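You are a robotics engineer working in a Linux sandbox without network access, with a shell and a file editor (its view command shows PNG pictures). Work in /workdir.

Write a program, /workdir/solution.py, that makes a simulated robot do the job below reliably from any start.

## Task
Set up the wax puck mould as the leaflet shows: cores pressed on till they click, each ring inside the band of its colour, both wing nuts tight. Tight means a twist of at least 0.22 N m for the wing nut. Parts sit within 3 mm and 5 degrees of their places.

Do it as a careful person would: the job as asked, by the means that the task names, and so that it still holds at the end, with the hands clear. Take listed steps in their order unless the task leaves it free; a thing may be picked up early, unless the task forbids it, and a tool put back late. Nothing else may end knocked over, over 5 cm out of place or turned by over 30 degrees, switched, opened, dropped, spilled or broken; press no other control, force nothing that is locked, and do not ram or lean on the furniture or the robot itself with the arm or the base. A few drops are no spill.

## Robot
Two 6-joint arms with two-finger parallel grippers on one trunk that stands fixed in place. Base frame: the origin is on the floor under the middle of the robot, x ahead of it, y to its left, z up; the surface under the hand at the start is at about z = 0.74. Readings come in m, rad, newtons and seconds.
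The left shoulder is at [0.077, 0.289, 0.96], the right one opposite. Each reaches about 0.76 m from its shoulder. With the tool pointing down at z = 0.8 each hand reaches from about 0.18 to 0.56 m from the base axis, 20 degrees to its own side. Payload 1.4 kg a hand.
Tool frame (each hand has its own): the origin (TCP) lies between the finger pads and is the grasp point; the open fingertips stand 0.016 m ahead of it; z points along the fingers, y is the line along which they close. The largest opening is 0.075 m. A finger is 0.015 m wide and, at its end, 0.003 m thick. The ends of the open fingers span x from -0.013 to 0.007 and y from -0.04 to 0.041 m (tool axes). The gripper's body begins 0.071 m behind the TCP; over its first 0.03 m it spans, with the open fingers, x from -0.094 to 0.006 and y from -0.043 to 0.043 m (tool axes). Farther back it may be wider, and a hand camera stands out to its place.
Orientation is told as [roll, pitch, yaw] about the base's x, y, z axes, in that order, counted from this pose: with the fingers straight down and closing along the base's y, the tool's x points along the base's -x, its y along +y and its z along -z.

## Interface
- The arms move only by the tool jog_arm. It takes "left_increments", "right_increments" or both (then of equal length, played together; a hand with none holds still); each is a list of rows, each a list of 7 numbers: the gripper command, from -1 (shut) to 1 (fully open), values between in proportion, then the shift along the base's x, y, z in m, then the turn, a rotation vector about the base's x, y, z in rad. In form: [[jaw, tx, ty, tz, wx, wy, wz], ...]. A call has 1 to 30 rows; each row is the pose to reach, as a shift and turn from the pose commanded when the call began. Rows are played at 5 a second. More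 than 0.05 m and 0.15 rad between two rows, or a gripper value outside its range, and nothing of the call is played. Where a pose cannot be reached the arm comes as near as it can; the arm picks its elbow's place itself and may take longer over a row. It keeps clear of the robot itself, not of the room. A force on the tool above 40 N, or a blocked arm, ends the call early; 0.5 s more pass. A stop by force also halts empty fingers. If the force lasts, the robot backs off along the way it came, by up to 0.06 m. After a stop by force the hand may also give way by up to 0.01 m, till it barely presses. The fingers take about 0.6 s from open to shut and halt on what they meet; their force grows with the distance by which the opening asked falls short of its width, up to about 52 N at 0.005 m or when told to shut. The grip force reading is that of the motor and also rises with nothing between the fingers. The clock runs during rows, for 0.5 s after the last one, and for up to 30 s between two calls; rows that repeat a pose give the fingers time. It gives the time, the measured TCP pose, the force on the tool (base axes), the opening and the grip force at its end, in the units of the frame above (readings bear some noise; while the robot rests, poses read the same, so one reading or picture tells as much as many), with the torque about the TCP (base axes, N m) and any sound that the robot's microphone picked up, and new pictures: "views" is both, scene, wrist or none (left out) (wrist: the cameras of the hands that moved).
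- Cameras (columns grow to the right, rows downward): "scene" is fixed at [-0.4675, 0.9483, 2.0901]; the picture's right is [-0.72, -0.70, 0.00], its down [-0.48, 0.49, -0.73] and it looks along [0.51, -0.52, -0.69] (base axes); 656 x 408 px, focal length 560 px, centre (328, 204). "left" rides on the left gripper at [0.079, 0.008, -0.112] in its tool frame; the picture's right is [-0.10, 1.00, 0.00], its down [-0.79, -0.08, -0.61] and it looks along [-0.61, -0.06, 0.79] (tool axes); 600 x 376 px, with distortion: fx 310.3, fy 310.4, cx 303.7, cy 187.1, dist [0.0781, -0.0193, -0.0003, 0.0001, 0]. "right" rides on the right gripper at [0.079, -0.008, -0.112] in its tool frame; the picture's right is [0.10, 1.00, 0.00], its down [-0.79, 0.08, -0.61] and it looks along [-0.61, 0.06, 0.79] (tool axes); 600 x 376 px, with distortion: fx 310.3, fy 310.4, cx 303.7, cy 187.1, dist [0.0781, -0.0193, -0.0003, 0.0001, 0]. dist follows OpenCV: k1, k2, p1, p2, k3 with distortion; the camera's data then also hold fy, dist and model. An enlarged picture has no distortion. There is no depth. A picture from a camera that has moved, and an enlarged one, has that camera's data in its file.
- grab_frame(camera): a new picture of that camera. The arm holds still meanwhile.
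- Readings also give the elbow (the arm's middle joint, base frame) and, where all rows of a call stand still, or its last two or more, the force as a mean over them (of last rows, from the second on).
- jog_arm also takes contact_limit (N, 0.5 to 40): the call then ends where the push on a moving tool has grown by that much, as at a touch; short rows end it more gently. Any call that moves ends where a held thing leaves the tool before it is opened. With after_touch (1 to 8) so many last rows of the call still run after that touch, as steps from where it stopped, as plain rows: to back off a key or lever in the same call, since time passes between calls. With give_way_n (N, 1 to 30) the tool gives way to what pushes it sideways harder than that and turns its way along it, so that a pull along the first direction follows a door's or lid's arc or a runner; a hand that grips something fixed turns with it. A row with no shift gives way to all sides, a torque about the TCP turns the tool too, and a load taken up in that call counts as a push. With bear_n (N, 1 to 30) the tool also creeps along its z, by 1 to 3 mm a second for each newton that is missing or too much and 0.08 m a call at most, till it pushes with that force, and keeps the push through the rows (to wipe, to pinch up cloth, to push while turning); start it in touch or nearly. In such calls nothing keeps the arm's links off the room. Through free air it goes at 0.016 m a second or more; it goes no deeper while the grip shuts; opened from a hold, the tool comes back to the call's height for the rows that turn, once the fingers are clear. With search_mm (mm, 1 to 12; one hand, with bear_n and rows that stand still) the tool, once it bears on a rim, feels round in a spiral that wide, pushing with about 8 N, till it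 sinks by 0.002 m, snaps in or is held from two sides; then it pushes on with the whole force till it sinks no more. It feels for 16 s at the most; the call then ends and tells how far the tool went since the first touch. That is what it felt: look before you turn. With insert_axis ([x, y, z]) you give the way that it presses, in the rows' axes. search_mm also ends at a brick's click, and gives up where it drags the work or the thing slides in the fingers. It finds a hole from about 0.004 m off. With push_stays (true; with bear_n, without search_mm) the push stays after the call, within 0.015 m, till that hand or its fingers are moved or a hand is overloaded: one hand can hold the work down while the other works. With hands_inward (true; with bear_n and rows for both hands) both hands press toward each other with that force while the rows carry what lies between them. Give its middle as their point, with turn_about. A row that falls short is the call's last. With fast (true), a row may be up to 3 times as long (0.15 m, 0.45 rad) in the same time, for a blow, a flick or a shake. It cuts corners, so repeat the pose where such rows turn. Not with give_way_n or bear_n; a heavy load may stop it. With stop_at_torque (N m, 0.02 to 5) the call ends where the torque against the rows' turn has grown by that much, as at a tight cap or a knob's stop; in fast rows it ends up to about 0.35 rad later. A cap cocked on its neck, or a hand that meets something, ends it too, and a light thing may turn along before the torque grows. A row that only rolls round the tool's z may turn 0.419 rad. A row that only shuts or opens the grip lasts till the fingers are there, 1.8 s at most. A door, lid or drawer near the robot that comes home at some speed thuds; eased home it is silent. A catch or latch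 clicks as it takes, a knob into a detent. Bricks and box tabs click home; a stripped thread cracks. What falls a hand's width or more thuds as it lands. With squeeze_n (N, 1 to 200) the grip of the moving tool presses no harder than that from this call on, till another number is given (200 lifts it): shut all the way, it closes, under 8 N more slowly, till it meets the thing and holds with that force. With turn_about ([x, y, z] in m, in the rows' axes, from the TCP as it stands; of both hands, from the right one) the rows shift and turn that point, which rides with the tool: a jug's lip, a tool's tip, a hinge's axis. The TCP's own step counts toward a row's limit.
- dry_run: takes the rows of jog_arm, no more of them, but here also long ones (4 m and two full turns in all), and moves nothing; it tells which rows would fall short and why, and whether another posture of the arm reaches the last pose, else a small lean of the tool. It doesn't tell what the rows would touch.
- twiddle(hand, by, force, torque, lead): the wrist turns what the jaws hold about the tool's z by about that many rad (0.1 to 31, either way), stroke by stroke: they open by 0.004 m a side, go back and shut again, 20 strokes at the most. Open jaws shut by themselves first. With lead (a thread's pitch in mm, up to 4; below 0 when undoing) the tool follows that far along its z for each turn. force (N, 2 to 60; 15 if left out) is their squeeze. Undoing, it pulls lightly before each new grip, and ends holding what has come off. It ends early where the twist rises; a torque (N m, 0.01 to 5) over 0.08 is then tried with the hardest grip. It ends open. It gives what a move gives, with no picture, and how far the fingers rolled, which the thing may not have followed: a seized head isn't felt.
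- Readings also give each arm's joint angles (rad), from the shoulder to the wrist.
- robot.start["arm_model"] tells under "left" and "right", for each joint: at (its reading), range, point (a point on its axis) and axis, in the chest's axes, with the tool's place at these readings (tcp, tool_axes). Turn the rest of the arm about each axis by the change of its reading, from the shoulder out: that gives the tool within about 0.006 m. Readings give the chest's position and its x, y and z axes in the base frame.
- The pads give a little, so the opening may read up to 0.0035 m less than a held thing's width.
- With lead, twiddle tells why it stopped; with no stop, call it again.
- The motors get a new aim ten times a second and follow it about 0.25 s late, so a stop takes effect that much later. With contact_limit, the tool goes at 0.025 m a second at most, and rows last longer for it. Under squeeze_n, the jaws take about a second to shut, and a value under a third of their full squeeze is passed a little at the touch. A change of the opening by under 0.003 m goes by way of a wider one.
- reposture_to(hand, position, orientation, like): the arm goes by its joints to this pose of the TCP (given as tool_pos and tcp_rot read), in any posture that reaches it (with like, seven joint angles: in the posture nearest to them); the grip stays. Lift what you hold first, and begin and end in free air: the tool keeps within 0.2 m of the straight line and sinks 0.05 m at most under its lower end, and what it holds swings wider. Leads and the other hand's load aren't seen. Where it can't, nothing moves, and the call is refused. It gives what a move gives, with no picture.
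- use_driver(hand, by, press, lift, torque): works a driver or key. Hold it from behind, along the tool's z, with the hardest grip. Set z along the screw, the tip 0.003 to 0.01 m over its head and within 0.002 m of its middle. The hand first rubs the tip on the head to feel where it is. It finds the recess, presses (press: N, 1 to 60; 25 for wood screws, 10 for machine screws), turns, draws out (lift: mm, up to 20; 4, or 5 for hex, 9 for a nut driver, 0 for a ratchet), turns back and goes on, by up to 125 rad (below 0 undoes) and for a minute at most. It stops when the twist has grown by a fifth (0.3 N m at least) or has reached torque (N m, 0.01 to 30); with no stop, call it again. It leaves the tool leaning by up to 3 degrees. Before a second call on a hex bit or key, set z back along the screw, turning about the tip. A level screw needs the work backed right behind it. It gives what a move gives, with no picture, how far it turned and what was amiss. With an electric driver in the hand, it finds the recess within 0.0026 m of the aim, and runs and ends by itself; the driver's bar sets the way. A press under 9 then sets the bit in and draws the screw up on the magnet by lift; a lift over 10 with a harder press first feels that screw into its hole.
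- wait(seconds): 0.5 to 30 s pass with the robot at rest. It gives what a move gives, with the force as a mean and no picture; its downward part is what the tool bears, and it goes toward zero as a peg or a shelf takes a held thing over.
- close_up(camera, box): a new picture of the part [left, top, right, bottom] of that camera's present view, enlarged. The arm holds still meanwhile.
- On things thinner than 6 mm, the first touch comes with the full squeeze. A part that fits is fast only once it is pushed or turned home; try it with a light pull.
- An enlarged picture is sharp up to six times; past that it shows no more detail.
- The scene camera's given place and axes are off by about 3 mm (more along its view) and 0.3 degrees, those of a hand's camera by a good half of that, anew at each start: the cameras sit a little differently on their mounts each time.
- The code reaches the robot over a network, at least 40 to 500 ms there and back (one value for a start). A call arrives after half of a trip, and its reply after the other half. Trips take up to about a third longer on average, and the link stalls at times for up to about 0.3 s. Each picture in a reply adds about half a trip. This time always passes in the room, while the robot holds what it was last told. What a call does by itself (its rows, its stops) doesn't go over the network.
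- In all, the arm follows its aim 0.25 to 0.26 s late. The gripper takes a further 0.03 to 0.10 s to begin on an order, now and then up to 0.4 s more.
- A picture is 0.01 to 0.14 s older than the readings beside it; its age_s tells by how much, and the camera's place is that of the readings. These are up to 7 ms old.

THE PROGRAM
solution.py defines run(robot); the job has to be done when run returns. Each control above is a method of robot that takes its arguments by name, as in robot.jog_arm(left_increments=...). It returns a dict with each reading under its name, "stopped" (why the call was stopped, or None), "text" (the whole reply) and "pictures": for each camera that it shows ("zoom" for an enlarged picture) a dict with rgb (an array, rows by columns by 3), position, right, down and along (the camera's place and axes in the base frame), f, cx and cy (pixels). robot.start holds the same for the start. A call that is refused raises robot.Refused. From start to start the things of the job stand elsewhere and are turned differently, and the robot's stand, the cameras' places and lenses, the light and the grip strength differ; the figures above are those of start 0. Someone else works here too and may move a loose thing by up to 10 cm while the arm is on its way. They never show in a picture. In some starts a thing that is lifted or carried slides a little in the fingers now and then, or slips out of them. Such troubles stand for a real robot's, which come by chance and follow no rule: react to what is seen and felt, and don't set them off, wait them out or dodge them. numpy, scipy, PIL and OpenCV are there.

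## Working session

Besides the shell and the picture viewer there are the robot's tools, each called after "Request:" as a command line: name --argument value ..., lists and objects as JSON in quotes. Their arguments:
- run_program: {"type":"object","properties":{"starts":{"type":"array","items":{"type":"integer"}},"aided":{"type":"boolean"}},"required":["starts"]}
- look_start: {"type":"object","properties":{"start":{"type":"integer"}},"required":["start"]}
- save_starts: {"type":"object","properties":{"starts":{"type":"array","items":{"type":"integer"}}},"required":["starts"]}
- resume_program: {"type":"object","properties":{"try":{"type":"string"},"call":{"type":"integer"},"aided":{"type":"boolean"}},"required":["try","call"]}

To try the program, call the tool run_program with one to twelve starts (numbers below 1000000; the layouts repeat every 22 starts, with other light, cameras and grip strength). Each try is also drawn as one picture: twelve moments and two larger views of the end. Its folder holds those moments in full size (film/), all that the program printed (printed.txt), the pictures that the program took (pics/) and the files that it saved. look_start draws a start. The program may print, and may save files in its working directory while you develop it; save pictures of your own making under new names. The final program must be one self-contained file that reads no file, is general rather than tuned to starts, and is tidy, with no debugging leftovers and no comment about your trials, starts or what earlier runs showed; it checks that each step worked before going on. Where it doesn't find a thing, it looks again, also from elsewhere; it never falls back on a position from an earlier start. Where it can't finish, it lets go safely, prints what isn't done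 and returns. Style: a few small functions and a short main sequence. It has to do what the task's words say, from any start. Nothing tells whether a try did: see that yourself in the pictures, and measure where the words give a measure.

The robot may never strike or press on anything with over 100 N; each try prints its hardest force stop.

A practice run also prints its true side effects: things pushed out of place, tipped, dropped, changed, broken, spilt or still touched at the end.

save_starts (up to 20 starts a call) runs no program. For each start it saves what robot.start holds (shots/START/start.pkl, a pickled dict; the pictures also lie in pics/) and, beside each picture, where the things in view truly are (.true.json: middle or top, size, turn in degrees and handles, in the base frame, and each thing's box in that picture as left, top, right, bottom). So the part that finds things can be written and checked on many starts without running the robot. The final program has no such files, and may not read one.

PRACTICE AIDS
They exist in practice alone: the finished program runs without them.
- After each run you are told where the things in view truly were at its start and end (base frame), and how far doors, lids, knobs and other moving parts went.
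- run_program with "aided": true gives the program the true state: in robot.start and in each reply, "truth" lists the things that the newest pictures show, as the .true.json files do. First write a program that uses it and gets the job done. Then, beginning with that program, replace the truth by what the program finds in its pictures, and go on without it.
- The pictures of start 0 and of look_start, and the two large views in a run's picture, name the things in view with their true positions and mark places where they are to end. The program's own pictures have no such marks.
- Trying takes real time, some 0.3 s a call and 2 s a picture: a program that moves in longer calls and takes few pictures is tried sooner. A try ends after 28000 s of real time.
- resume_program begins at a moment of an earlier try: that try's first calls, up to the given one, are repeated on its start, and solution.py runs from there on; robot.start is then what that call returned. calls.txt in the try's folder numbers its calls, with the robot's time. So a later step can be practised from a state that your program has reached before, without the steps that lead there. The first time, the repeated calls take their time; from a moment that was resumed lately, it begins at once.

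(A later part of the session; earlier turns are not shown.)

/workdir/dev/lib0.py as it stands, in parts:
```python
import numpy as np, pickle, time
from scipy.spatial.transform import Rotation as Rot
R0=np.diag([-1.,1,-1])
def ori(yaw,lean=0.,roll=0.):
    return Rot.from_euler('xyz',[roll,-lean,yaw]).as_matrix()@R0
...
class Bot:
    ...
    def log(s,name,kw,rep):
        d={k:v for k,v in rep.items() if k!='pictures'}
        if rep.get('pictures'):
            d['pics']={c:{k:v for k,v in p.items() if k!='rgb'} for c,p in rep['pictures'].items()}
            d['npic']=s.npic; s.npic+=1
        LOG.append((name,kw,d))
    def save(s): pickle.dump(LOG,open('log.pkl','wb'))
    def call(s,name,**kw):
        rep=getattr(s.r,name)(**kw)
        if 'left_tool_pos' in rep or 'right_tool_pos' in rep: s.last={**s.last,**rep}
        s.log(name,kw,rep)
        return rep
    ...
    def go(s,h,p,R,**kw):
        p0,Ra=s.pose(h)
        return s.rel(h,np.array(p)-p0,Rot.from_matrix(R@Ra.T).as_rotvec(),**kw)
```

View /tmp/a.png

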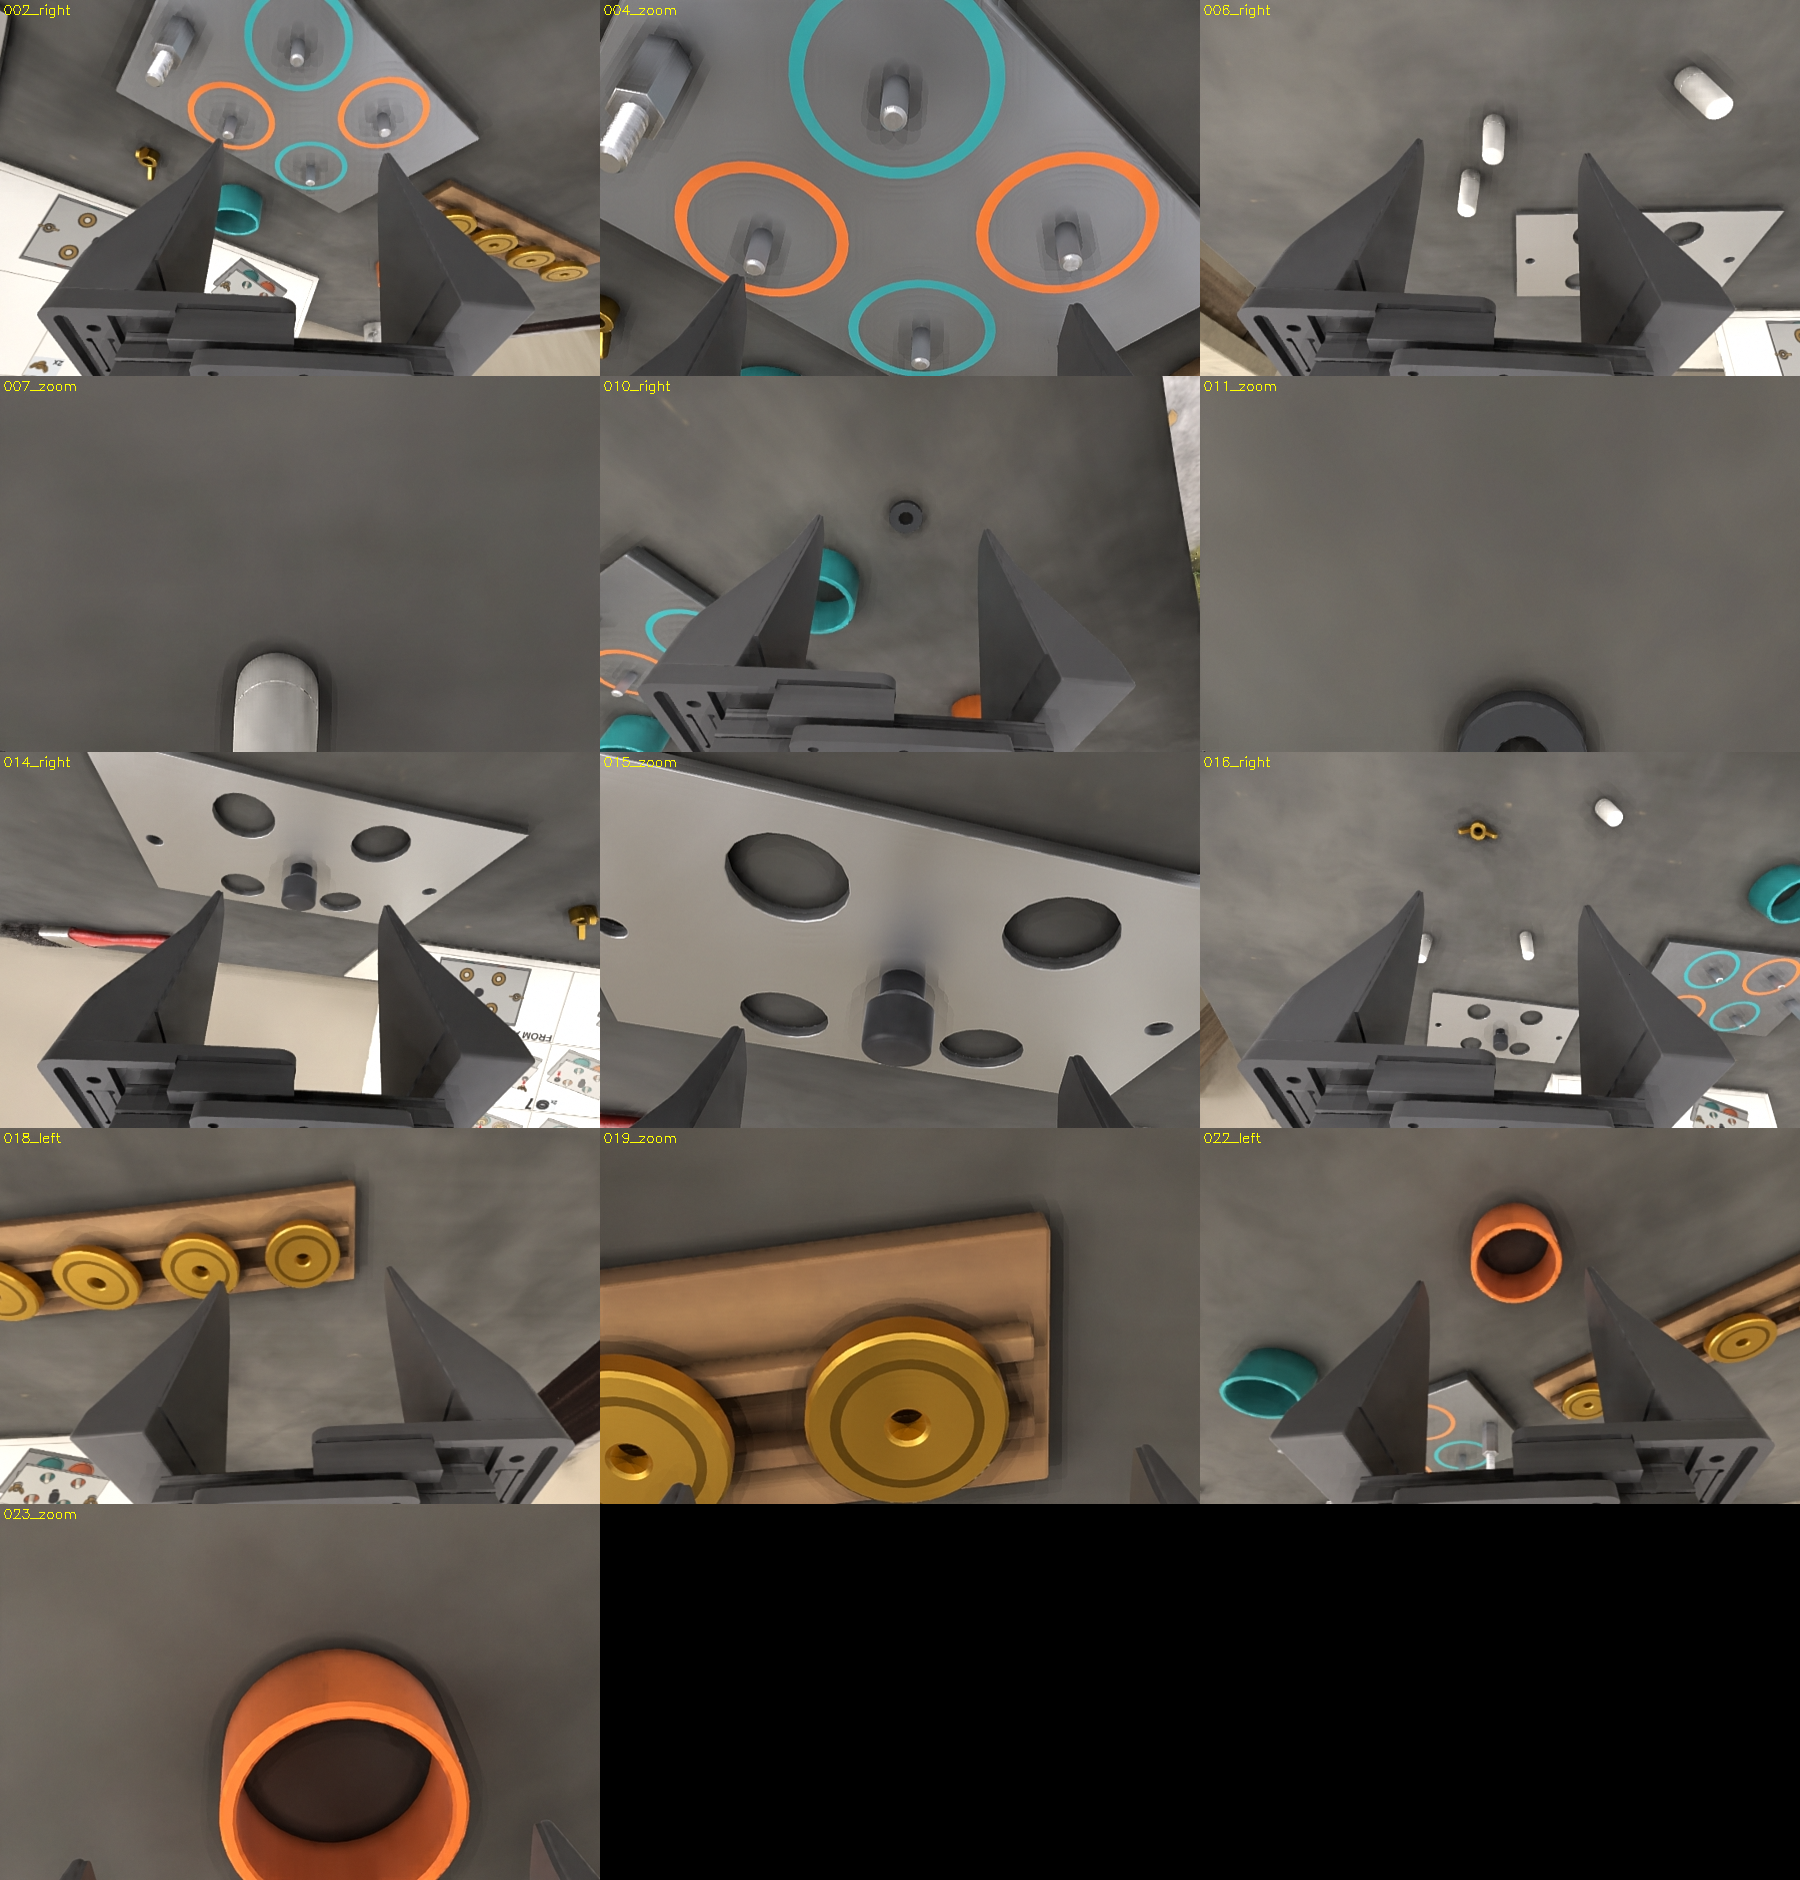

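```bash
cd /workdir/dev; python3 - <<'EOF'
import re
s=open('lib0.py').read()
s=s.replace("import numpy as np, pickle, time","import numpy as np, pickle, time, cv2")
s=s.replace("{k:v for k,v in p.items() if k!='rgb'} for c,p","dict(p) for c,p")
s+='''
def fk(m,q):
    """chest frame fk from arm model"""
    p=np.array(m['tcp']); R=np.array(m['tool_axes']).T
    pts=np.array(m['point']); out=[p]
    P=np.vstack([pts,p])
    for j in range(6,-1,-1):
        a=np.array(m['axis'][j]); 
        if not a.any(): continue
        Q=Rot.from_rotvec(a/np.linalg.norm(a)*(q[j]-m['at'][j])).as_matrix()
        P[j+1:]=(P[j+1:]-pts[j])@Q.T+pts[j]; R=Q@R
    return P+[0,0,.96],R
'''
open('lib0.py','w').write(s)
EOF
python3 - <<'EOF'
import sys; sys.path.insert(0,'/workdir/dev')
from lib0 import *
np.set_printoptions(precision=4,suppress=True)
for s in (0,5):
  st=pickle.load(open(f'/workdir/shots/{s}/start.pkl','rb'))
  for h in('left','right'):
    m=st['arm_model'][h]
    P,R=fk(m,[0,0,0,np.pi/2,np.pi/2,np.pi/2,0]); print(h,P.tolist() and P.round(4).tolist(),R.round(3).tolist())
L=pickle.load(open('/workdir/runs/004_start5/log.pkl','rb'))
for n,k,d in L:
    if 'right_tool_pos' in d:
        P,R=fk(m,d['right_joint angles']); print(P[-1]-d['right_tool_pos'],Rot.from_matrix(R@R0).as_euler('xyz')-d['right_tcp_rot'])
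print(L[3][0],{k:v for k,v in L[3][2].items() if k!='truth'})
EOF
```

```text
left [[0.06, 0.3, 0.9191], [0.08, 0.3, 0.96], [0.08, 0.3, 0.96], [0.08, 0.3, 1.224], [0.325, 0.3, 1.284], [0.3645, 0.3, 1.2099], [0.325, 0.3, 1.1747], [0.2809, 0.2999, 1.0437]] [[-1.0, 0.0, -0.0], [0.0, 1.0, -0.0], [0.0, -0.0, -1.0]]
right [[0.06, -0.3, 0.9191], [0.08, -0.3, 0.96], [0.08, -0.3, 0.96], [0.08, -0.3, 1.224], [0.325, -0.2999, 1.284], [0.3645, -0.3, 1.21], [0.325, -0.3, 1.1747], [0.281, -0.3, 1.0437]] [[-1.0, 0.0, -0.0], [-0.0, 1.0, 0.0], [0.0, 0.0, -1.0]]
left [[0.06, 0.3, 0.9191], [0.08, 0.3, 0.96], [0.08, 0.3, 0.96], [0.08, 0.3, 1.224], [0.325, 0.3, 1.284], [0.3644, 0.3, 1.21], [0.325, 0.3, 1.1747], [0.281, 0.3001, 1.0437]] [[-1.0, 0.0, 0.0], [-0.0, 1.0, 0.0], [-0.0, 0.0, -1.0]]
right [[0.06, -0.3, 0.9191], [0.08, -0.3, 0.96], [0.08, -0.3, 0.96], [0.08, -0.3, 1.224], [0.3249, -0.3, 1.284], [0.3645, -0.3, 1.2099], [0.3249, -0.3, 1.1747], [0.2809, -0.3, 1.0437]] [[-1.0, 0.0, -0.0], [-0.0, 1.0, 0.0], [0.0, 0.0, -1.0]]
[ 0.0002 -0.0003  0.0001] [-0.0006  0.0001 -0.    ]
[-0.0002  0.0001 -0.0001] [-0.0001  0.0005 -0.    ]
[-0.0002 -0.0002 -0.0005] [ 0.0005  0.0005 -0.0021]
[-0.0005  0.0003 -0.0004] [-0.0006  0.0025  0.002 ]
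[-0.0004 -0.0004 -0.0002] [-0.0003  0.0015  0.    ]
[ 0.0001  0.     -0.0002] [-0.0002  0.0005  0.    ]
[-0.0001 -0.0001 -0.0003] [-0.0002  0.0005  0.    ]
[-0.0003 -0.0004  0.0004] [ 0.0005  0.0005 -0.0016]
[ 0.0003 -0.0003  0.0002] [0.0005 0.0005 0.0004]
[ 0.0002 -0.     -0.    ] [-0.0008 -0.0023  0.    ]
[-0.0002 -0.0004  0.0003] [-0.0005 -0.0003  0.    ]
[-0.0002 -0.0004  0.0003] [-0.0005 -0.0003  0.    ]
[-0.0002 -0.0004  0.0003] [-0.0005 -0.0003  0.    ]
[-0.0002 -0.0004  0.0003] [-0.0005 -0.0003  0.    ]
close_up {'stopped': None, 'text': '2.03 times; it has an f, cx and cy of its own', '2.03 times; it has an f, cx and cy of its own': '', 'pics': {'zoom': {'position': array([ 0.4146, -0.0889,  0.9425]), 'right': array([-0.6026,  0.7976, -0.0281]), 'down': array([0.4524, 0.3703, 0.8113]), 'along': array([ 0.6574,  0.4762, -0.584 ]), 'f': 631.0, 'cx': 307.2, 'cy': 372.7, 'age_s': 0.03}}, 'npic': 2}
```

```bash
cd /workdir/dev; cat >> lib0.py <<'EOF'
SIDE={'left':1.,'right':-1.}
UP,FORE,FANG=0.264,np.hypot(.245,.06),np.arctan2(.245,.06)
def Rx(a): c,s=np.cos(a),np.sin(a); return np.array([[1,0,0],[0,c,-s],[0,s,c]])
def Ry(a): c,s=np.cos(a),np.sin(a); return np.array([[c,0,s],[0,1,0],[-s,0,c]])
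def Rz(a): c,s=np.cos(a),np.sin(a); return np.array([[c,-s,0],[s,c,0],[0,0,1]])
def ik(h,p,R):
    W=p-0.1663*R[:,2]-0.044*R[:,0]-[.06,.3*SIDE[h],.96]
    a1=np.arctan2(W[1],W[0]); M=Rz(-a1)@R@R0
    pit=np.arctan2(M[0,2],M[2,2]); a5=-np.arcsin(M[1,2]); a6=np.arctan2(M[1,0],M[1,1])
    r=np.hypot(W[0],W[1])-.02+.074*np.sin(pit); z=W[2]+.074*np.cos(pit)
    d=np.hypot(r,z); c=(d*d-UP**2-FORE**2)/(2*UP*FORE)
    bend=np.arccos(np.clip(c,-1,1))
    a2=np.arctan2(r,z)-np.arctan2(FORE*np.sin(bend),UP+FORE*np.cos(bend)); a3=bend-FANG
    return np.array([a1,a2,a3,pit-a2-a3,a5,a6]),d
def fk2(h,a):
    pit=a[1]+a[2]+a[3]; f=a[1]+a[2]+FANG
    r=.02+UP*np.sin(a[1])+FORE*np.sin(f)-.074*np.sin(pit); z=UP*np.cos(a[1])+FORE*np.cos(f)-.074*np.cos(pit)
    R=Rz(a[0])@Ry(pit)@Rx(a[4])@Rz(a[5])@R0
    return np.array([.06+r*np.cos(a[0]),.3*SIDE[h]+r*np.sin(a[0]),.96+z])+0.1663*R[:,2]+0.044*R[:,0],R
def feasible(h,p,R):
    a,d=ik(h,p,R)
    return d<0.505 and a[3]<-0.08 and abs(a[5])<2.0 and abs(a[4])<1.45 and a[2]<1.4
EOF
cat > e2.py <<'EOF'
def run(robot):
    b=Bot(robot)
    T=robot.start['truth']
    c=[np.array(t['centre']) for t in T if t['name']=='mould base'][0]; c[2]=.752
    rng=np.random.default_rng(1)
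    park=lambda h:b.go(h,[.25,.5*SIDE[h],.96],ori(0.5*SIDE[h]))
    park('left');park('right')
    b.call('grab_frame',camera='scene')
    t0=time.time()
    for h in('right','left'):
        az=np.arctan2(c[1]-.3*SIDE[h],c[0]-.06)
        P=[]
        while len(P)<30:
            R=ori(az+rng.uniform(-1.3,1.3),rng.uniform(-.25,.5),rng.uniform(-.15,.15))
            d=rng.uniform(.2,.36)
            p=c-R@(np.array([.079,0,-.112])+d*np.array([-.33,0,.944]))
            if p[2]>.84 and feasible(h,p,R) and p[0]<.55: P.append((p,R))
        for p,R in P:
            b.go(h,p,R,hold=3,views='wrist')
        park(h)
    print(time.time()-t0)
    b.save()
EOF
cat lib0.py e2.py > ../solution.py; python3 - <<'EOF'
import sys; sys.path.insert(0,'/workdir/dev')
from lib0 import *
p=np.array([0.5025, -0.0263, 0.8581]);R=Rot.from_euler('xyz',[0.002, -0.29, 0.553]).as_matrix()@R0
a,d=ik('right',p,R);print(a+[0,0,np.pi/2,np.pi/2,0,0],d,fk2('right',a)[0])
EOF
```

```text
[ 5.53297819e-01  9.95664791e-01  8.25824282e-01  1.03010302e+00
  1.91483782e-03 -2.85384064e-04] 0.494276198331528 [ 0.5025 -0.0263  0.8581]
```

Request:
run_program --starts '[21,3]' --aided true

```text
start 21: the program ran to its end; ended at 205 s after 65 calls; force stops 0; side effects: none; picture: runs/005_start21/film.png
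truly, at the start (base frame, m): mould base middle [0.458, -0.043, 0.773], turned -90.0 degrees; stamp disc middle [0.334, 0.361, 0.762], turned -67.0 degrees; mould ring middle [0.622, 0.09, 0.755], turned 97.0 degrees; stamp disc middle [0.36, 0.3, 0.762], turned -67.0 degrees; mould ring middle [0.644, 0.243, 0.755], turned 49.0 degrees; stamp disc middle [0.386, 0.239, 0.762], turned -67.0 degrees; mould ring middle [0.545, 0.261, 0.755], turned 28.0 degrees; stamp disc middle [0.412, 0.179, 0.762], turned -67.0 degrees; mould ring middle [0.531, 0.162, 0.755], turned -17.0 degrees; clamp plate middle [0.632, -0.297, 0.756], turned -86.0 degrees; thick washer middle [0.278, -0.258, 0.742], turned -147.0 degrees; thick washer middle [0.66, -0.095, 0.742], turned -41.0 degrees; mould core middle [0.402, -0.479, 0.76], turned 59.0 degrees; mould core middle [0.581, 0.018, 0.76], turned -170.0 degrees; mould core middle [0.587, -0.118, 0.76], turned -109.0 degrees; mould core middle [0.489, -0.481, 0.76], turned -177.0 degrees
truly, at the end (base frame, m): mould base middle [0.458, -0.043, 0.773], turned -90.0 degrees; stamp disc middle [0.334, 0.361, 0.762], turned -67.0 degrees; mould ring middle [0.622, 0.09, 0.755], turned 97.0 degrees; stamp disc middle [0.36, 0.3, 0.762], turned -67.0 degrees; mould ring middle [0.644, 0.243, 0.755], turned 49.0 degrees; stamp disc middle [0.386, 0.239, 0.762], turned -67.0 degrees; mould ring middle [0.545, 0.261, 0.755], turned 28.0 degrees; stamp disc middle [0.412, 0.179, 0.762], turned -67.0 degrees; mould ring middle [0.531, 0.162, 0.755], turned -17.0 degrees; clamp plate middle [0.632, -0.297, 0.756], turned -86.0 degrees; thick washer middle [0.278, -0.258, 0.742], turned -147.0 degrees; thick washer middle [0.66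, -0.095, 0.742], turned -41.0 degrees; mould core middle [0.402, -0.479, 0.76], turned 59.0 degrees; mould core middle [0.581, 0.018, 0.76], turned -170.0 degrees; mould core middle [0.587, -0.118, 0.76], turned -109.0 degrees; mould core middle [0.489, -0.481, 0.76], turned -177.0 degrees
111.17111444473267

start 3: the program ran to its end; ended at 199 s after 65 calls; force stops 0; side effects: none; picture: runs/005_start3/film.png
truly, at the start (base frame, m): mould base middle [0.455, -0.094, 0.773], turned -178.0 degrees; stamp disc middle [0.366, 0.294, 0.762], turned -87.0 degrees; mould ring middle [0.533, 0.29, 0.755], turned -118.0 degrees; stamp disc middle [0.369, 0.228, 0.762], turned -87.0 degrees; mould ring middle [0.567, 0.153, 0.755], turned -171.0 degrees; stamp disc middle [0.372, 0.162, 0.762], turned -87.0 degrees; mould ring middle [0.462, 0.383, 0.755], turned -71.0 degrees; stamp disc middle [0.375, 0.096, 0.762], turned -87.0 degrees; mould ring middle [0.709, 0.25, 0.755], turned -117.0 degrees; clamp plate middle [0.681, -0.409, 0.756], turned 176.0 degrees; thick washer middle [0.291, -0.227, 0.742], turned -141.0 degrees; thick washer middle [0.347, -0.367, 0.742], turned -141.0 degrees; mould core middle [0.576, -0.289, 0.76], turned 84.0 degrees; mould core middle [0.449, -0.473, 0.76], turned -128.0 degrees; mould core middle [0.491, -0.499, 0.76], turned -172.0 degrees; mould core middle [0.466, -0.293, 0.76], turned 144.0 degrees
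truly, at the end (base frame, m): mould base middle [0.455, -0.094, 0.773], turned -178.0 degrees; mould ring middle [0.533, 0.29, 0.755], turned -118.0 degrees; mould ring middle [0.567, 0.153, 0.755], turned -171.0 degrees; mould ring middle [0.462, 0.383, 0.755], turned -71.0 degrees; stamp disc middle [0.375, 0.096, 0.762], turned -87.0 degrees; mould ring middle [0.709, 0.25, 0.755], turned -117.0 degrees; clamp plate middle [0.681, -0.409, 0.756], turned 176.0 degrees; thick washer middle [0.291, -0.227, 0.742], turned -141.0 degrees; thick washer middle [0.347, -0.367, 0.742], turned -141.0 degrees; mould core middle [0.576, -0.289, 0.76], turned 84.0 degrees; mould core middle [0.449, -0.473, 0.76], turned -128.0 degrees; mould core middle [0.491, -0.499, 0.76], turned -172.0 degrees; mould core middle [0.466, -0.293, 0.76], turned 144.0 degrees; wing nut middle [0.576, -0.22, 0.75], turned 20.0 degrees; wing nut middle [0.469, -0.547, 0.75], turned -10.0 degrees; stamp board middle [0.371, 0.195, 0.749], turned -87.0 degrees
107.6782808303833
```

```bash
cd /workdir/dev; cat > vis0.py <<'EOF'
import numpy as np, cv2, pickle
from scipy.spatial.transform import Rotation as Rot
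np.set_printoptions(precision=4,suppress=True,linewidth=160)
class View:
    def __init__(s,pic):
        s.rgb=pic['rgb']; s.f=np.array([pic['f'],pic.get('fy',pic['f'])]); s.c=np.array([pic['cx'],pic['cy']])-0.5
        s.dist=np.array(pic.get('dist',[0]*5),float)
        s.p=np.array(pic['position'],float); s.R=Rot.from_matrix(np.array([pic['right'],pic['down'],pic['along']]).T).as_matrix()
    def pix(s,X):
        xy=X[...,:2]/np.maximum(X[...,2:],1e-4); x,y=xy[...,0],xy[...,1]; r2=np.minimum(x*x+y*y,2.)
        k1,k2,p1,p2,k3=s.dist; g=1+r2*(k1+r2*(k2+r2*k3))
        return np.stack([x*g+2*p1*x*y+p2*(r2+2*x*x),y*g+p1*(r2+2*y*y)+2*p2*x*y],-1)*s.f+s.c
    def project(s,P): return s.pix((np.asarray(P)-s.p)@s.R)
    def rect(s,c,R,w,h,res):
        u,v=np.meshgrid(np.arange(-w/2,w/2,res),np.arange(h/2,-h/2,-res))
        P=c+u[...,None]*R[:,0]+v[...,None]*R[:,1]
        q=s.project(P).astype(np.float32)
        return cv2.remap(s.rgb,q[...,0],q[...,1],cv2.INTER_CUBIC)
def load(run): return pickle.load(open(f'/workdir/runs/{run}/log.pkl','rb'))
def show(ims,cols=3,sc=1,name='/tmp/a.png'):
    H=max(i.shape[0] for i in ims);W=max(i.shape[1] for i in ims)
    ims=[np.dstack([i]*3) if i.ndim==2 else i for i in ims]
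    ims=[np.pad(np.clip(i,0,255).astype(np.uint8),((0,H-i.shape[0]),(0,W-i.shape[1]),(0,0))) for i in ims]
    cols=min(cols,len(ims))
    while len(ims)%cols: ims.append(ims[0]*0)
    im=np.vstack([np.hstack(ims[i:i+cols]) for i in range(0,len(ims),cols)])[...,::-1]
    cv2.imwrite(name,cv2.resize(im,None,fx=sc,fy=sc,interpolation=cv2.INTER_AREA if sc<1 else cv2.INTER_CUBIC))
EOF
python3 - <<'EOF'
import sys; sys.path.insert(0,'/workdir/dev')
from lib0 import *
from vis0 import *
L=load('005_start21')
ims=[]
V=[View(p) for n,k,d in L[4:] for c,p in d.get('pics',{}).items()]
for v in V[::5]:
    im=v.rect(np.array([.458,-.043,.752]),Rz(-np.pi/2),.3,.22,.001)
    cv2.rectangle(im,(35,34),(265,186),(255,0,0)); ims.append(im)
show(ims,4)
EOF
```

```text
(no output)
```

View /tmp/a.png

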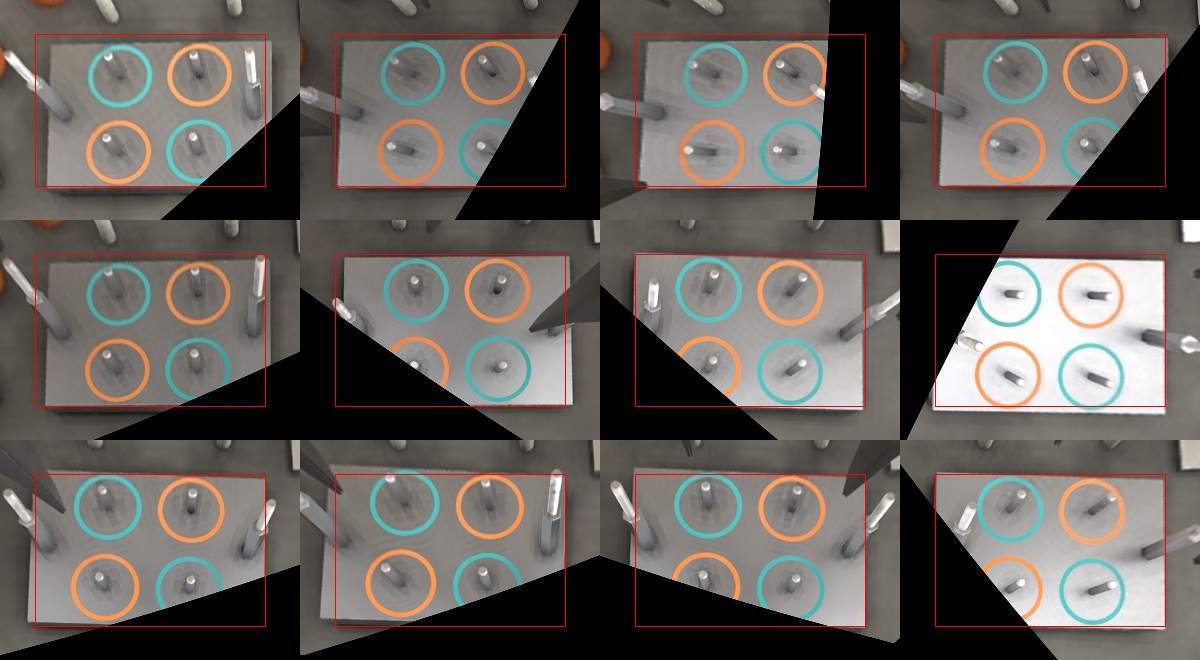

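```bash
cd /workdir/dev; cat > cal1.py <<'EOF'
import sys; sys.path.insert(0,'/workdir/dev')
from lib0 import *
from vis0 import *
from scipy.optimize import least_squares
from scipy.ndimage import gaussian_filter1d
def samp(img,q):
    q=q.astype(np.float32); return cv2.remap(img,q[...,0],q[...,1],cv2.INTER_LINEAR,borderMode=cv2.BORDER_CONSTANT,borderValue=np.nan)
def peak(r,t):
    r=np.nan_to_num(r,nan=-1e3); i=np.clip(r.argmax(1),1,len(t)-2); k=np.arange(len(r))
    a,b,c=r[k,i-1],r[k,i],r[k,i+1]; d=np.clip(0.5*(a-c)/np.minimum(a-2*b+c,-1e-9),-1,1)
    return t[i]+d*(t[1]-t[0]),np.where(np.minimum(a,c)>-999,b,-1)
G=dict(a=.041,b=.04,r=.0315)
th=np.linspace(0,2*np.pi,60,endpoint=False); U=np.c_[np.cos(th),np.sin(th),0*th]
SG=[(1,1),(-1,-1),(1,-1),(-1,1)]
def feats(v):
    f=v.rgb.astype(np.float32); return [f[...,0]-f[...,2],(f[...,1]+f[...,2])/2-f[...,0],f.mean(2)]
def imgn(v,P,T):
    t=v.project(P+1e-4*T)-v.project(P); t/=np.linalg.norm(t,axis=1,keepdims=True); return np.c_[-t[:,1],t[:,0]]
def bands(v,F,w,G):
    out=[]
    t=np.arange(-w-.005,w+.005,.0002)
    for k,(sx,sy) in enumerate(SG):
        P=np.array([sx*G['a'],sy*G['b'],0])+G['r']*U
        pr=samp(F[k//2],v.project(P[:,None]+t[:,None]*U[:,None]))
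        g=gaussian_filter1d(pr,3,axis=1,order=1)
        r=np.minimum(np.roll(g,11,1),-np.roll(g,-11,1))*2; r2=np.roll(g,11,1)-np.roll(g,-11,1)
        r2[:,:12]=r2[:,-12:]=np.nan; r2=np.where(r>0.5*r2,r2,np.nan)
        d,s=peak(r2,t); ok=s>max(4,0.5*np.percentile(s,90))
        for i in np.where(ok)[0]: out.append((sx,sy,*U[i,:2],d[i]))
    o=np.array(out); N=np.c_[o[:,2:4],0*o[:,0]]
    P=model(o,G); return o,v.project(P+o[:,4:]*N),imgn(v,P,np.cross([0,0,1],N))
def model(o,G): return np.c_[o[:,:2]*[G['a'],G['b']]+G['r']*o[:,2:4],0*o[:,0]]
def moved(v,x,p,R): v.p=p+x[:3]; v.R=Rot.from_rotvec(x[3:]).as_matrix()@R
def fit(v,G):
    F=feats(v)
    im=v.rect(np.zeros(3),np.eye(3),.24,.24,.001).astype(np.float32); sc=0
    for c,f in enumerate([im[...,0]-im[...,2],(im[...,1]+im[...,2])/2-im[...,0]]):
        T=np.zeros((160,160),np.float32)
        for sx,sy in SG[2*c:2*c+2]: cv2.circle(T,(80+sx*41,80-sy*40),31,1,6)
        sc=sc+cv2.matchTemplate((f>35).astype(np.float32),T-T.mean(),cv2.TM_CCORR)
    j,i=cv2.minMaxLoc(sc)[3]; v.p=v.p-np.array([j-40,40-i,0])*.001
    for w in(.008,.005,.003,.002):
        o,q,n=bands(v,F,w,G); P=model(o,G); p,R=v.p,v.R
        def res(x): moved(v,x,p,R); return ((v.project(P)-q)*n).sum(1)
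        r=least_squares(res,np.zeros(6),loss='soft_l1',f_scale=0.3); res(r.x)
    v.obs=(o,q,n); v.rms=np.median(abs(r.fun)); v.cov=np.linalg.inv(r.jac.T@r.jac)*.2**2
def views(run):
    L=load(run); t=[t for t in L[0][2]['truth'] if t['name']=='mould base'][0]
    c=np.array([*t['centre'][:2],.752]); Q=Rz(np.radians(t['yaw'])); V=[]
    for n,k,d in L[1:]:
        for h,p in d.get('pics',{}).items():
            if h=='scene': continue
            v=View(p); v.h=h; v.d=d; v.p0,v.R0=v.p,v.R; v.p=(v.p-c)@Q; v.R=Q.T@v.R; v.bc=c; v.Q=Q; V.append(v)
    return V
if __name__=='__main__':
    V=views('005_start21')
    for v in V: fit(v,G)
    print([round(v.rms,2) for v in V],[len(v.obs[0]) for v in V])
    big=[v.rect(np.zeros(3),np.eye(3),.26,.18,.00025).astype(float) for v in V]
    big=np.array(big,np.float32); big[big.sum(-1)==0]=np.nan
    m=np.nanmedian(big,0); np.save('/tmp/m.npy',m); show([m])
    g=m.mean(2)
    def edges(pr,n):
        d=abs(gaussian_filter1d(pr,2,order=1)); from scipy.signal import find_peaks
        i=find_peaks(d,height=d.max()*.3)[0]; return np.round((i+0.5*(d[i-1]-d[i+1])/(d[i-1]-2*d[i]+d[i+1])-n/2)*.25,2)
    print(edges(g[100:130].mean(0),1040),edges(g[:,100:180].mean(1),720))
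    f=abs(m[...,0]-m[...,2])
    print(edges(f[196:205].mean(0),1040),edges(f[516:525].mean(0),1040),edges(f[:,352:361].mean(1),720),edges(f[:,680:689].mean(1),720))
EOF
python3 cal1.py
```

```text
[np.float64(0.49), np.float64(0.66), np.float64(0.64), np.float64(0.67), np.float64(0.53), np.float64(0.59), np.float64(0.57), np.float64(0.51), np.float64(0.62), np.float64(0.55), np.float64(0.68), np.float64(0.5), np.float64(0.56), np.float64(0.71), np.float64(0.65), np.float64(0.64), np.float64(0.62), np.float64(0.8), np.float64(0.55), np.float64(0.52), np.float64(0.54), np.float64(0.69), np.float64(0.57), np.float64(0.68), np.float64(0.53), np.float64(0.65), np.float64(0.6), np.float64(0.56), np.float64(0.73), np.float64(0.62), np.float64(0.57), np.float64(0.63), np.float64(0.54), np.float64(0.61), np.float64(0.81), np.float64(0.51), np.float64(0.47), np.float64(0.76), np.float64(0.61), np.float64(0.47), np.float64(0.6), np.float64(0.59), np.float64(0.48), np.float64(0.52), np.float64(0.69), np.float64(0.66), np.float64(0.59), np.float64(0.63), np.float64(0.69), np.float64(0.57), np.float64(0.7), np.float64(0.5), np.float64(0.66), np.float64(0.54), np.float64(0.6), np.float64(0.65), np.float64(0.58), np.float64(0.49), np.float64(0.65), np.float64(0.53)] [212, 199, 220, 198, 217, 207, 209, 233, 207, 198, 202, 214, 220, 193, 202, 208, 206, 197, 218, 220, 204, 197, 209, 213, 220, 210, 211, 216, 197, 197, 214, 203, 210, 211, 191, 218, 217, 199, 210, 233, 216, 213, 224, 212, 194, 200, 216, 197, 203, 213, 197, 226, 187, 225, 214, 212, 214, 218, 210, 208]
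[-115.42  115.65] [-75.84  76.72]
[-74.69 -70.24 -12.88  -8.05   7.96  12.85  70.05  74.91] [-74.86 -70.12 -12.98  -8.06   7.98  12.83  70.43  74.61] [-73.71 -68.92 -12.06  -7.11   6.95  11.79  69.02  73.84] [-73.78 -68.97 -12.16  -6.77   6.91  11.85  69.2   73.6 ]
```

View /tmp/a.png

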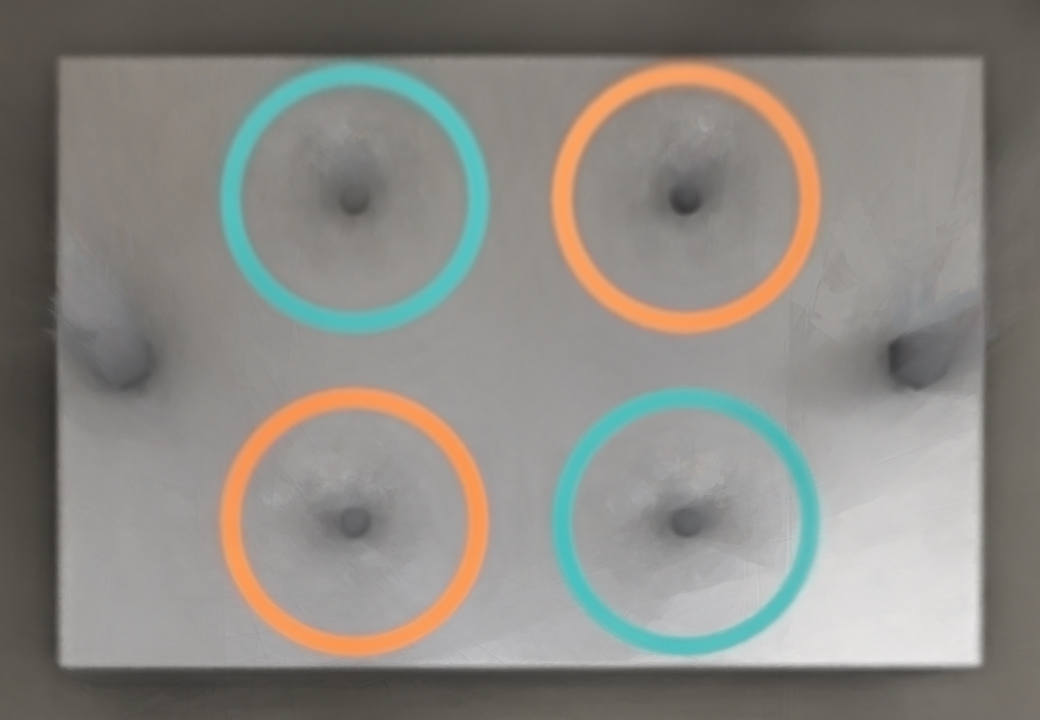

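```bash
cd /workdir/dev; cat > cal2.py <<'EOF'
from cal1 import *
G['r']=.0307
ALL={}
for run in('005_start21','005_start3'):
    V=views(run)
    for v in V: fit(v,G)
    print(np.round(np.percentile([v.rms for v in V],[0,50,100]),3), np.sqrt(np.diag(V[0].cov)))
    # geometry
    num=np.zeros(2);H=np.zeros((2,2))
    for v in V:
        o,q,n=v.obs; p,R=v.p,v.R
        def res(x):
            moved(v,x[:6],p,R); return ((v.project(model(o,dict(a=.041,b=.04+x[6],r=G['r']+x[7])))-q)*n).sum(1)
        r=least_squares(res,np.zeros(8),loss='soft_l1',f_scale=.3); v.p,v.R=p,R
        I=np.linalg.inv(np.linalg.inv(r.jac.T@r.jac)[6:,6:]); H+=I; num+=I@r.x[6:]
    print('db,dr mm',np.linalg.solve(H,num)*1000)
    ALL[run]=V
pickle.dump(ALL,open('/tmp/cal.pkl','wb'))
# side views of stud and pin
ims=[]
for c in([.1,0,0],[.041,-.04,0]):
  c=np.array(c)
  C=[v for V in ALL.values() for v in V if all((20<q[0]<580 and 5<q[1]<140) for q in v.project([c,c+[0,0,.055 if c[0]>.05 else .03]]))]
  C.sort(key=lambda v:np.linalg.norm(v.p-c)**2/np.linalg.norm((v.p-c)[:2]))
  for v in C[:4]:
    d=(v.p-c)*[1,1,0]; d/=np.linalg.norm(d); x=np.cross([0,0,1],d)
    im=v.rect(c+[0,0,.025],np.c_[x,[0,0,1],d],.04,.08,.0002)
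    for z in range(-10,70,5): cv2.line(im,(0,int((65-z)*5)),(20 if z%10 else 40,int((65-z)*5)),(255,255,0) if z else (255,0,0))
    for z in range(-15,20,5): cv2.line(im,(100+z*5,0),(100+z*5,15),(255,255,0))
    cv2.putText(im,'el %d'%np.degrees(np.arcsin((v.p-c)[2]/np.linalg.norm(v.p-c))),(120,390),0,.5,(255,255,0))
    ims.append(im)
show(ims,8)
EOF
python3 cal2.py
```

```text
[0.035 0.043 0.055] [0.0003 0.0002 0.0003 0.0008 0.0008 0.0005]
db,dr mm [-0.0019 -0.0376]
[0.036 0.047 0.061] [0.0002 0.0003 0.0003 0.0007 0.0007 0.0005]
db,dr mm [ 0.0001 -0.0412]
```

View /tmp/a.png

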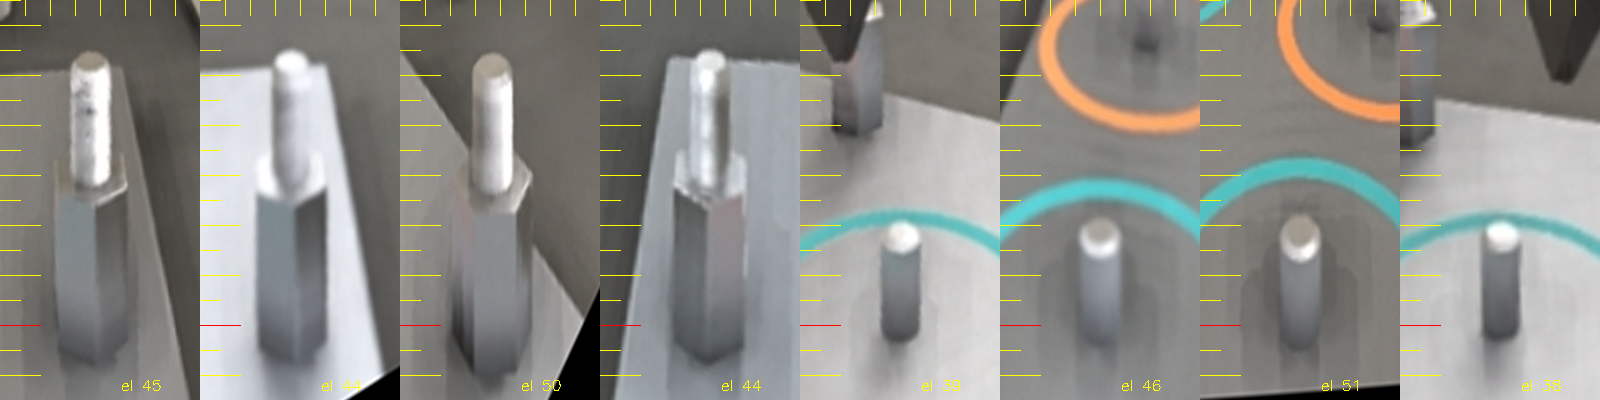

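```bash
cd /workdir/dev; cat > cal3.py <<'EOF'
from cal1 import *
ALL=pickle.load(open('/tmp/cal.pkl','rb'))
for run,V in ALL.items():
  for h in('right','left'):
    W=[v for v in V if v.h==h]
    ms=[]
    for v in W:
        p=np.array(v.d[h+'_tool_pos']); R=Rot.from_euler('xyz',v.d[h+'_tcp_rot']).as_matrix()@R0
        ms.append(np.r_[(v.p0-p)@R,Rot.from_matrix(R.T@v.R0).as_rotvec()])
    m=np.mean(ms,0); print(run,h,'mount',m.round(5).tolist()); mp=m[:3]; mR=Rot.from_rotvec(m[3:]).as_matrix()
    A=[];E=[]
    for v in W:
        R=v.R0@mR.T; a=ik(h,v.p0-R@mp,R)[0]
        Rt=v.Q@v.R@mR.T; pt=v.Q@v.p+v.bc+[0,0,.003]-Rt@mp
        A.append(a);E.append(np.r_[np.degrees(ik(h,pt,Rt)[0]-a),1000*(pt-(v.p0-R@mp)),np.degrees(Rot.from_matrix(Rt@R.T).as_rotvec())]); v.a=a; v.mp=mp; v.mR=mR
    A=np.array(A);E=np.array(E)
    np.set_printoptions(precision=2)
    print(E.mean(0),'\n',E.std(0))
    if run.endswith('21') and h=='right': print(np.c_[np.degrees(A),E[:,:9]][:22].round(1))
pickle.dump(ALL,open('/tmp/cal.pkl','wb'))
EOF
python3 cal3.py
```

```text
005_start21 right mount [0.07913, -0.00828, -0.11177, -0.53362, -0.48405, 1.41573]
[ 0.87 -2.76  3.95 -3.07 -0.67 -0.9  -4.81  2.84  2.63  0.66 -1.88 -0.14] 
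 [0.48 0.66 1.43 0.99 0.23 0.43 1.97 2.5  0.95 0.16 0.21 0.11]
[[ 39.3   2.1  25.  -53.2  -8.   -4.6   1.7  -2.4   2.1  -1.4  -1.2  -1.4  -7.5   3.6   3.7]
 [ 28.8  47.2 -31.7 -21.5   3.4 -23.4   0.9  -3.5   5.5  -4.   -0.6  -0.9  -5.5   3.3   2.1]
 [ 39.2  31.5  -3.8 -42.5 -12.7 -30.5   1.3  -2.1   2.8  -2.3  -0.8  -1.2  -6.8   5.    2.4]
 [ 27.9  44.3 -22.6 -26.7  16.3  73.    0.3  -2.7   4.1  -3.7  -0.5  -0.3  -0.9   0.3   2.6]
 [ 24.9  17.6   2.3 -36.1  10.6  25.1   0.8  -2.9   3.1  -2.5  -0.7  -0.6  -4.8   1.7   3.9]
 [ 28.4  29.5   4.7 -54.1  10.6  23.8   0.4  -2.7   3.6  -3.1  -0.7  -0.4  -3.7  -1.    3.7]
 [ 29.7  43.5 -36.6 -11.1   6.4  53.3   0.3  -3.2   5.   -3.9  -0.4  -0.6  -1.8   0.2   2.4]
 [ 44.3  25.3  -4.1 -33.5 -17.1 -61.    1.7  -1.5   2.   -1.7  -0.9  -1.8  -7.2   7.2   1.8]
 [ 20.9  42.8 -23.2 -23.7  23.5  65.3   0.1  -3.    4.6  -3.9  -0.4  -0.3  -1.5  -0.7   2.2]
 [ 38.4  50.5 -44.9  -7.6  -5.   44.8   0.6  -3.1   5.1  -3.9  -0.4  -0.7  -3.1   3.1   1.7]
 [ 23.9  21.1  14.4 -56.4  17.8  49.4   0.3  -2.6   3.1  -2.7  -0.6  -0.3  -3.3  -0.6   4.4]
 [ 17.1  17.5   7.  -40.1  20.5  40.1   0.3  -3.    3.4  -2.7  -0.5  -0.3  -4.   -0.7   3.6]
 [ 40.2  43.2 -35.7 -11.2 -13.  -66.    1.3  -2.    3.1  -2.5  -0.6  -1.6  -5.5   7.5   1.3]
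 [ 33.9  37.3  -3.4 -50.3  -8.7 -35.4   1.2  -2.4   3.6  -2.8  -0.8  -1.   -6.9   4.3   2.9]
 [ 30.7  50.4 -39.7 -15.4   2.  -16.1   0.9  -3.8   6.2  -4.4  -0.6  -0.9  -5.7   3.9   2. ]
 [ 27.8  28.4   4.9 -52.4  10.1  16.8   0.7  -2.7   3.6  -3.   -0.7  -0.5  -5.1   1.2   3.5]
 [ 26.2  20.1  13.2 -55.9  11.8  19.6   0.7  -2.8   3.3  -2.7  -0.8  -0.5  -5.4   0.7   4.1]
 [ 31.9  61.  -48.5 -11.4  -8.3 -62.2   0.9  -3.7   6.6  -4.6  -0.3  -1.2  -4.3   5.4   1.2]
 [ 36.2  17.4   7.7 -44.4  -4.8  -2.7   1.1  -2.5   2.8  -2.2  -0.9  -1.1  -6.    2.6   3. ]
 [ 45.8  26.8  -4.8 -34.  -19.4 -42.5   1.5  -1.6   2.2  -1.7  -0.8  -1.7  -7.1   5.8   1.3]
 [ 37.8   9.9  24.1 -60.6  -8.1 -19.1   1.7  -2.4   2.4  -1.7  -1.3  -1.2  -7.8   4.    3.7]
 [ 41.1  23.6  13.6 -59.1 -18.6 -47.7   1.4  -1.8   2.3  -1.7  -1.   -1.4  -7.    4.8   3.2]]
005_start21 left mount [0.07795, 0.00774, -0.11297, -0.49654, -0.54734, 1.60194]
[-0.45 -2.46  4.9  -4.11  0.77  1.59 -2.63 -0.69 -2.02 -0.79 -1.45  1.22] 
 [0.17 0.65 1.54 0.88 0.17 0.19 0.74 0.74 1.22 0.36 0.24 0.11]
005_start3 right mount [0.07859, -0.0077, -0.11163, -0.5332, -0.48379, 1.41641]
[-1.01  0.05 -0.76  1.8   1.71  0.42 -2.7  -3.9   2.48  0.94  1.65 -0.31] 
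 [0.14 0.41 0.7  0.39 0.2  0.18 1.38 1.14 1.21 0.15 0.14 0.33]
005_start3 left mount [0.07852, 0.00863, -0.11324, -0.4957, -0.54769, 1.60221]
[-1.03 -4.5   7.41 -6.12  0.7   4.82 -8.12 -5.58  4.07 -3.18 -1.65  3.62] 
 [0.32 1.08 2.38 1.49 0.16 0.36 1.27 2.   1.37 0.64 0.2  0.16]
```

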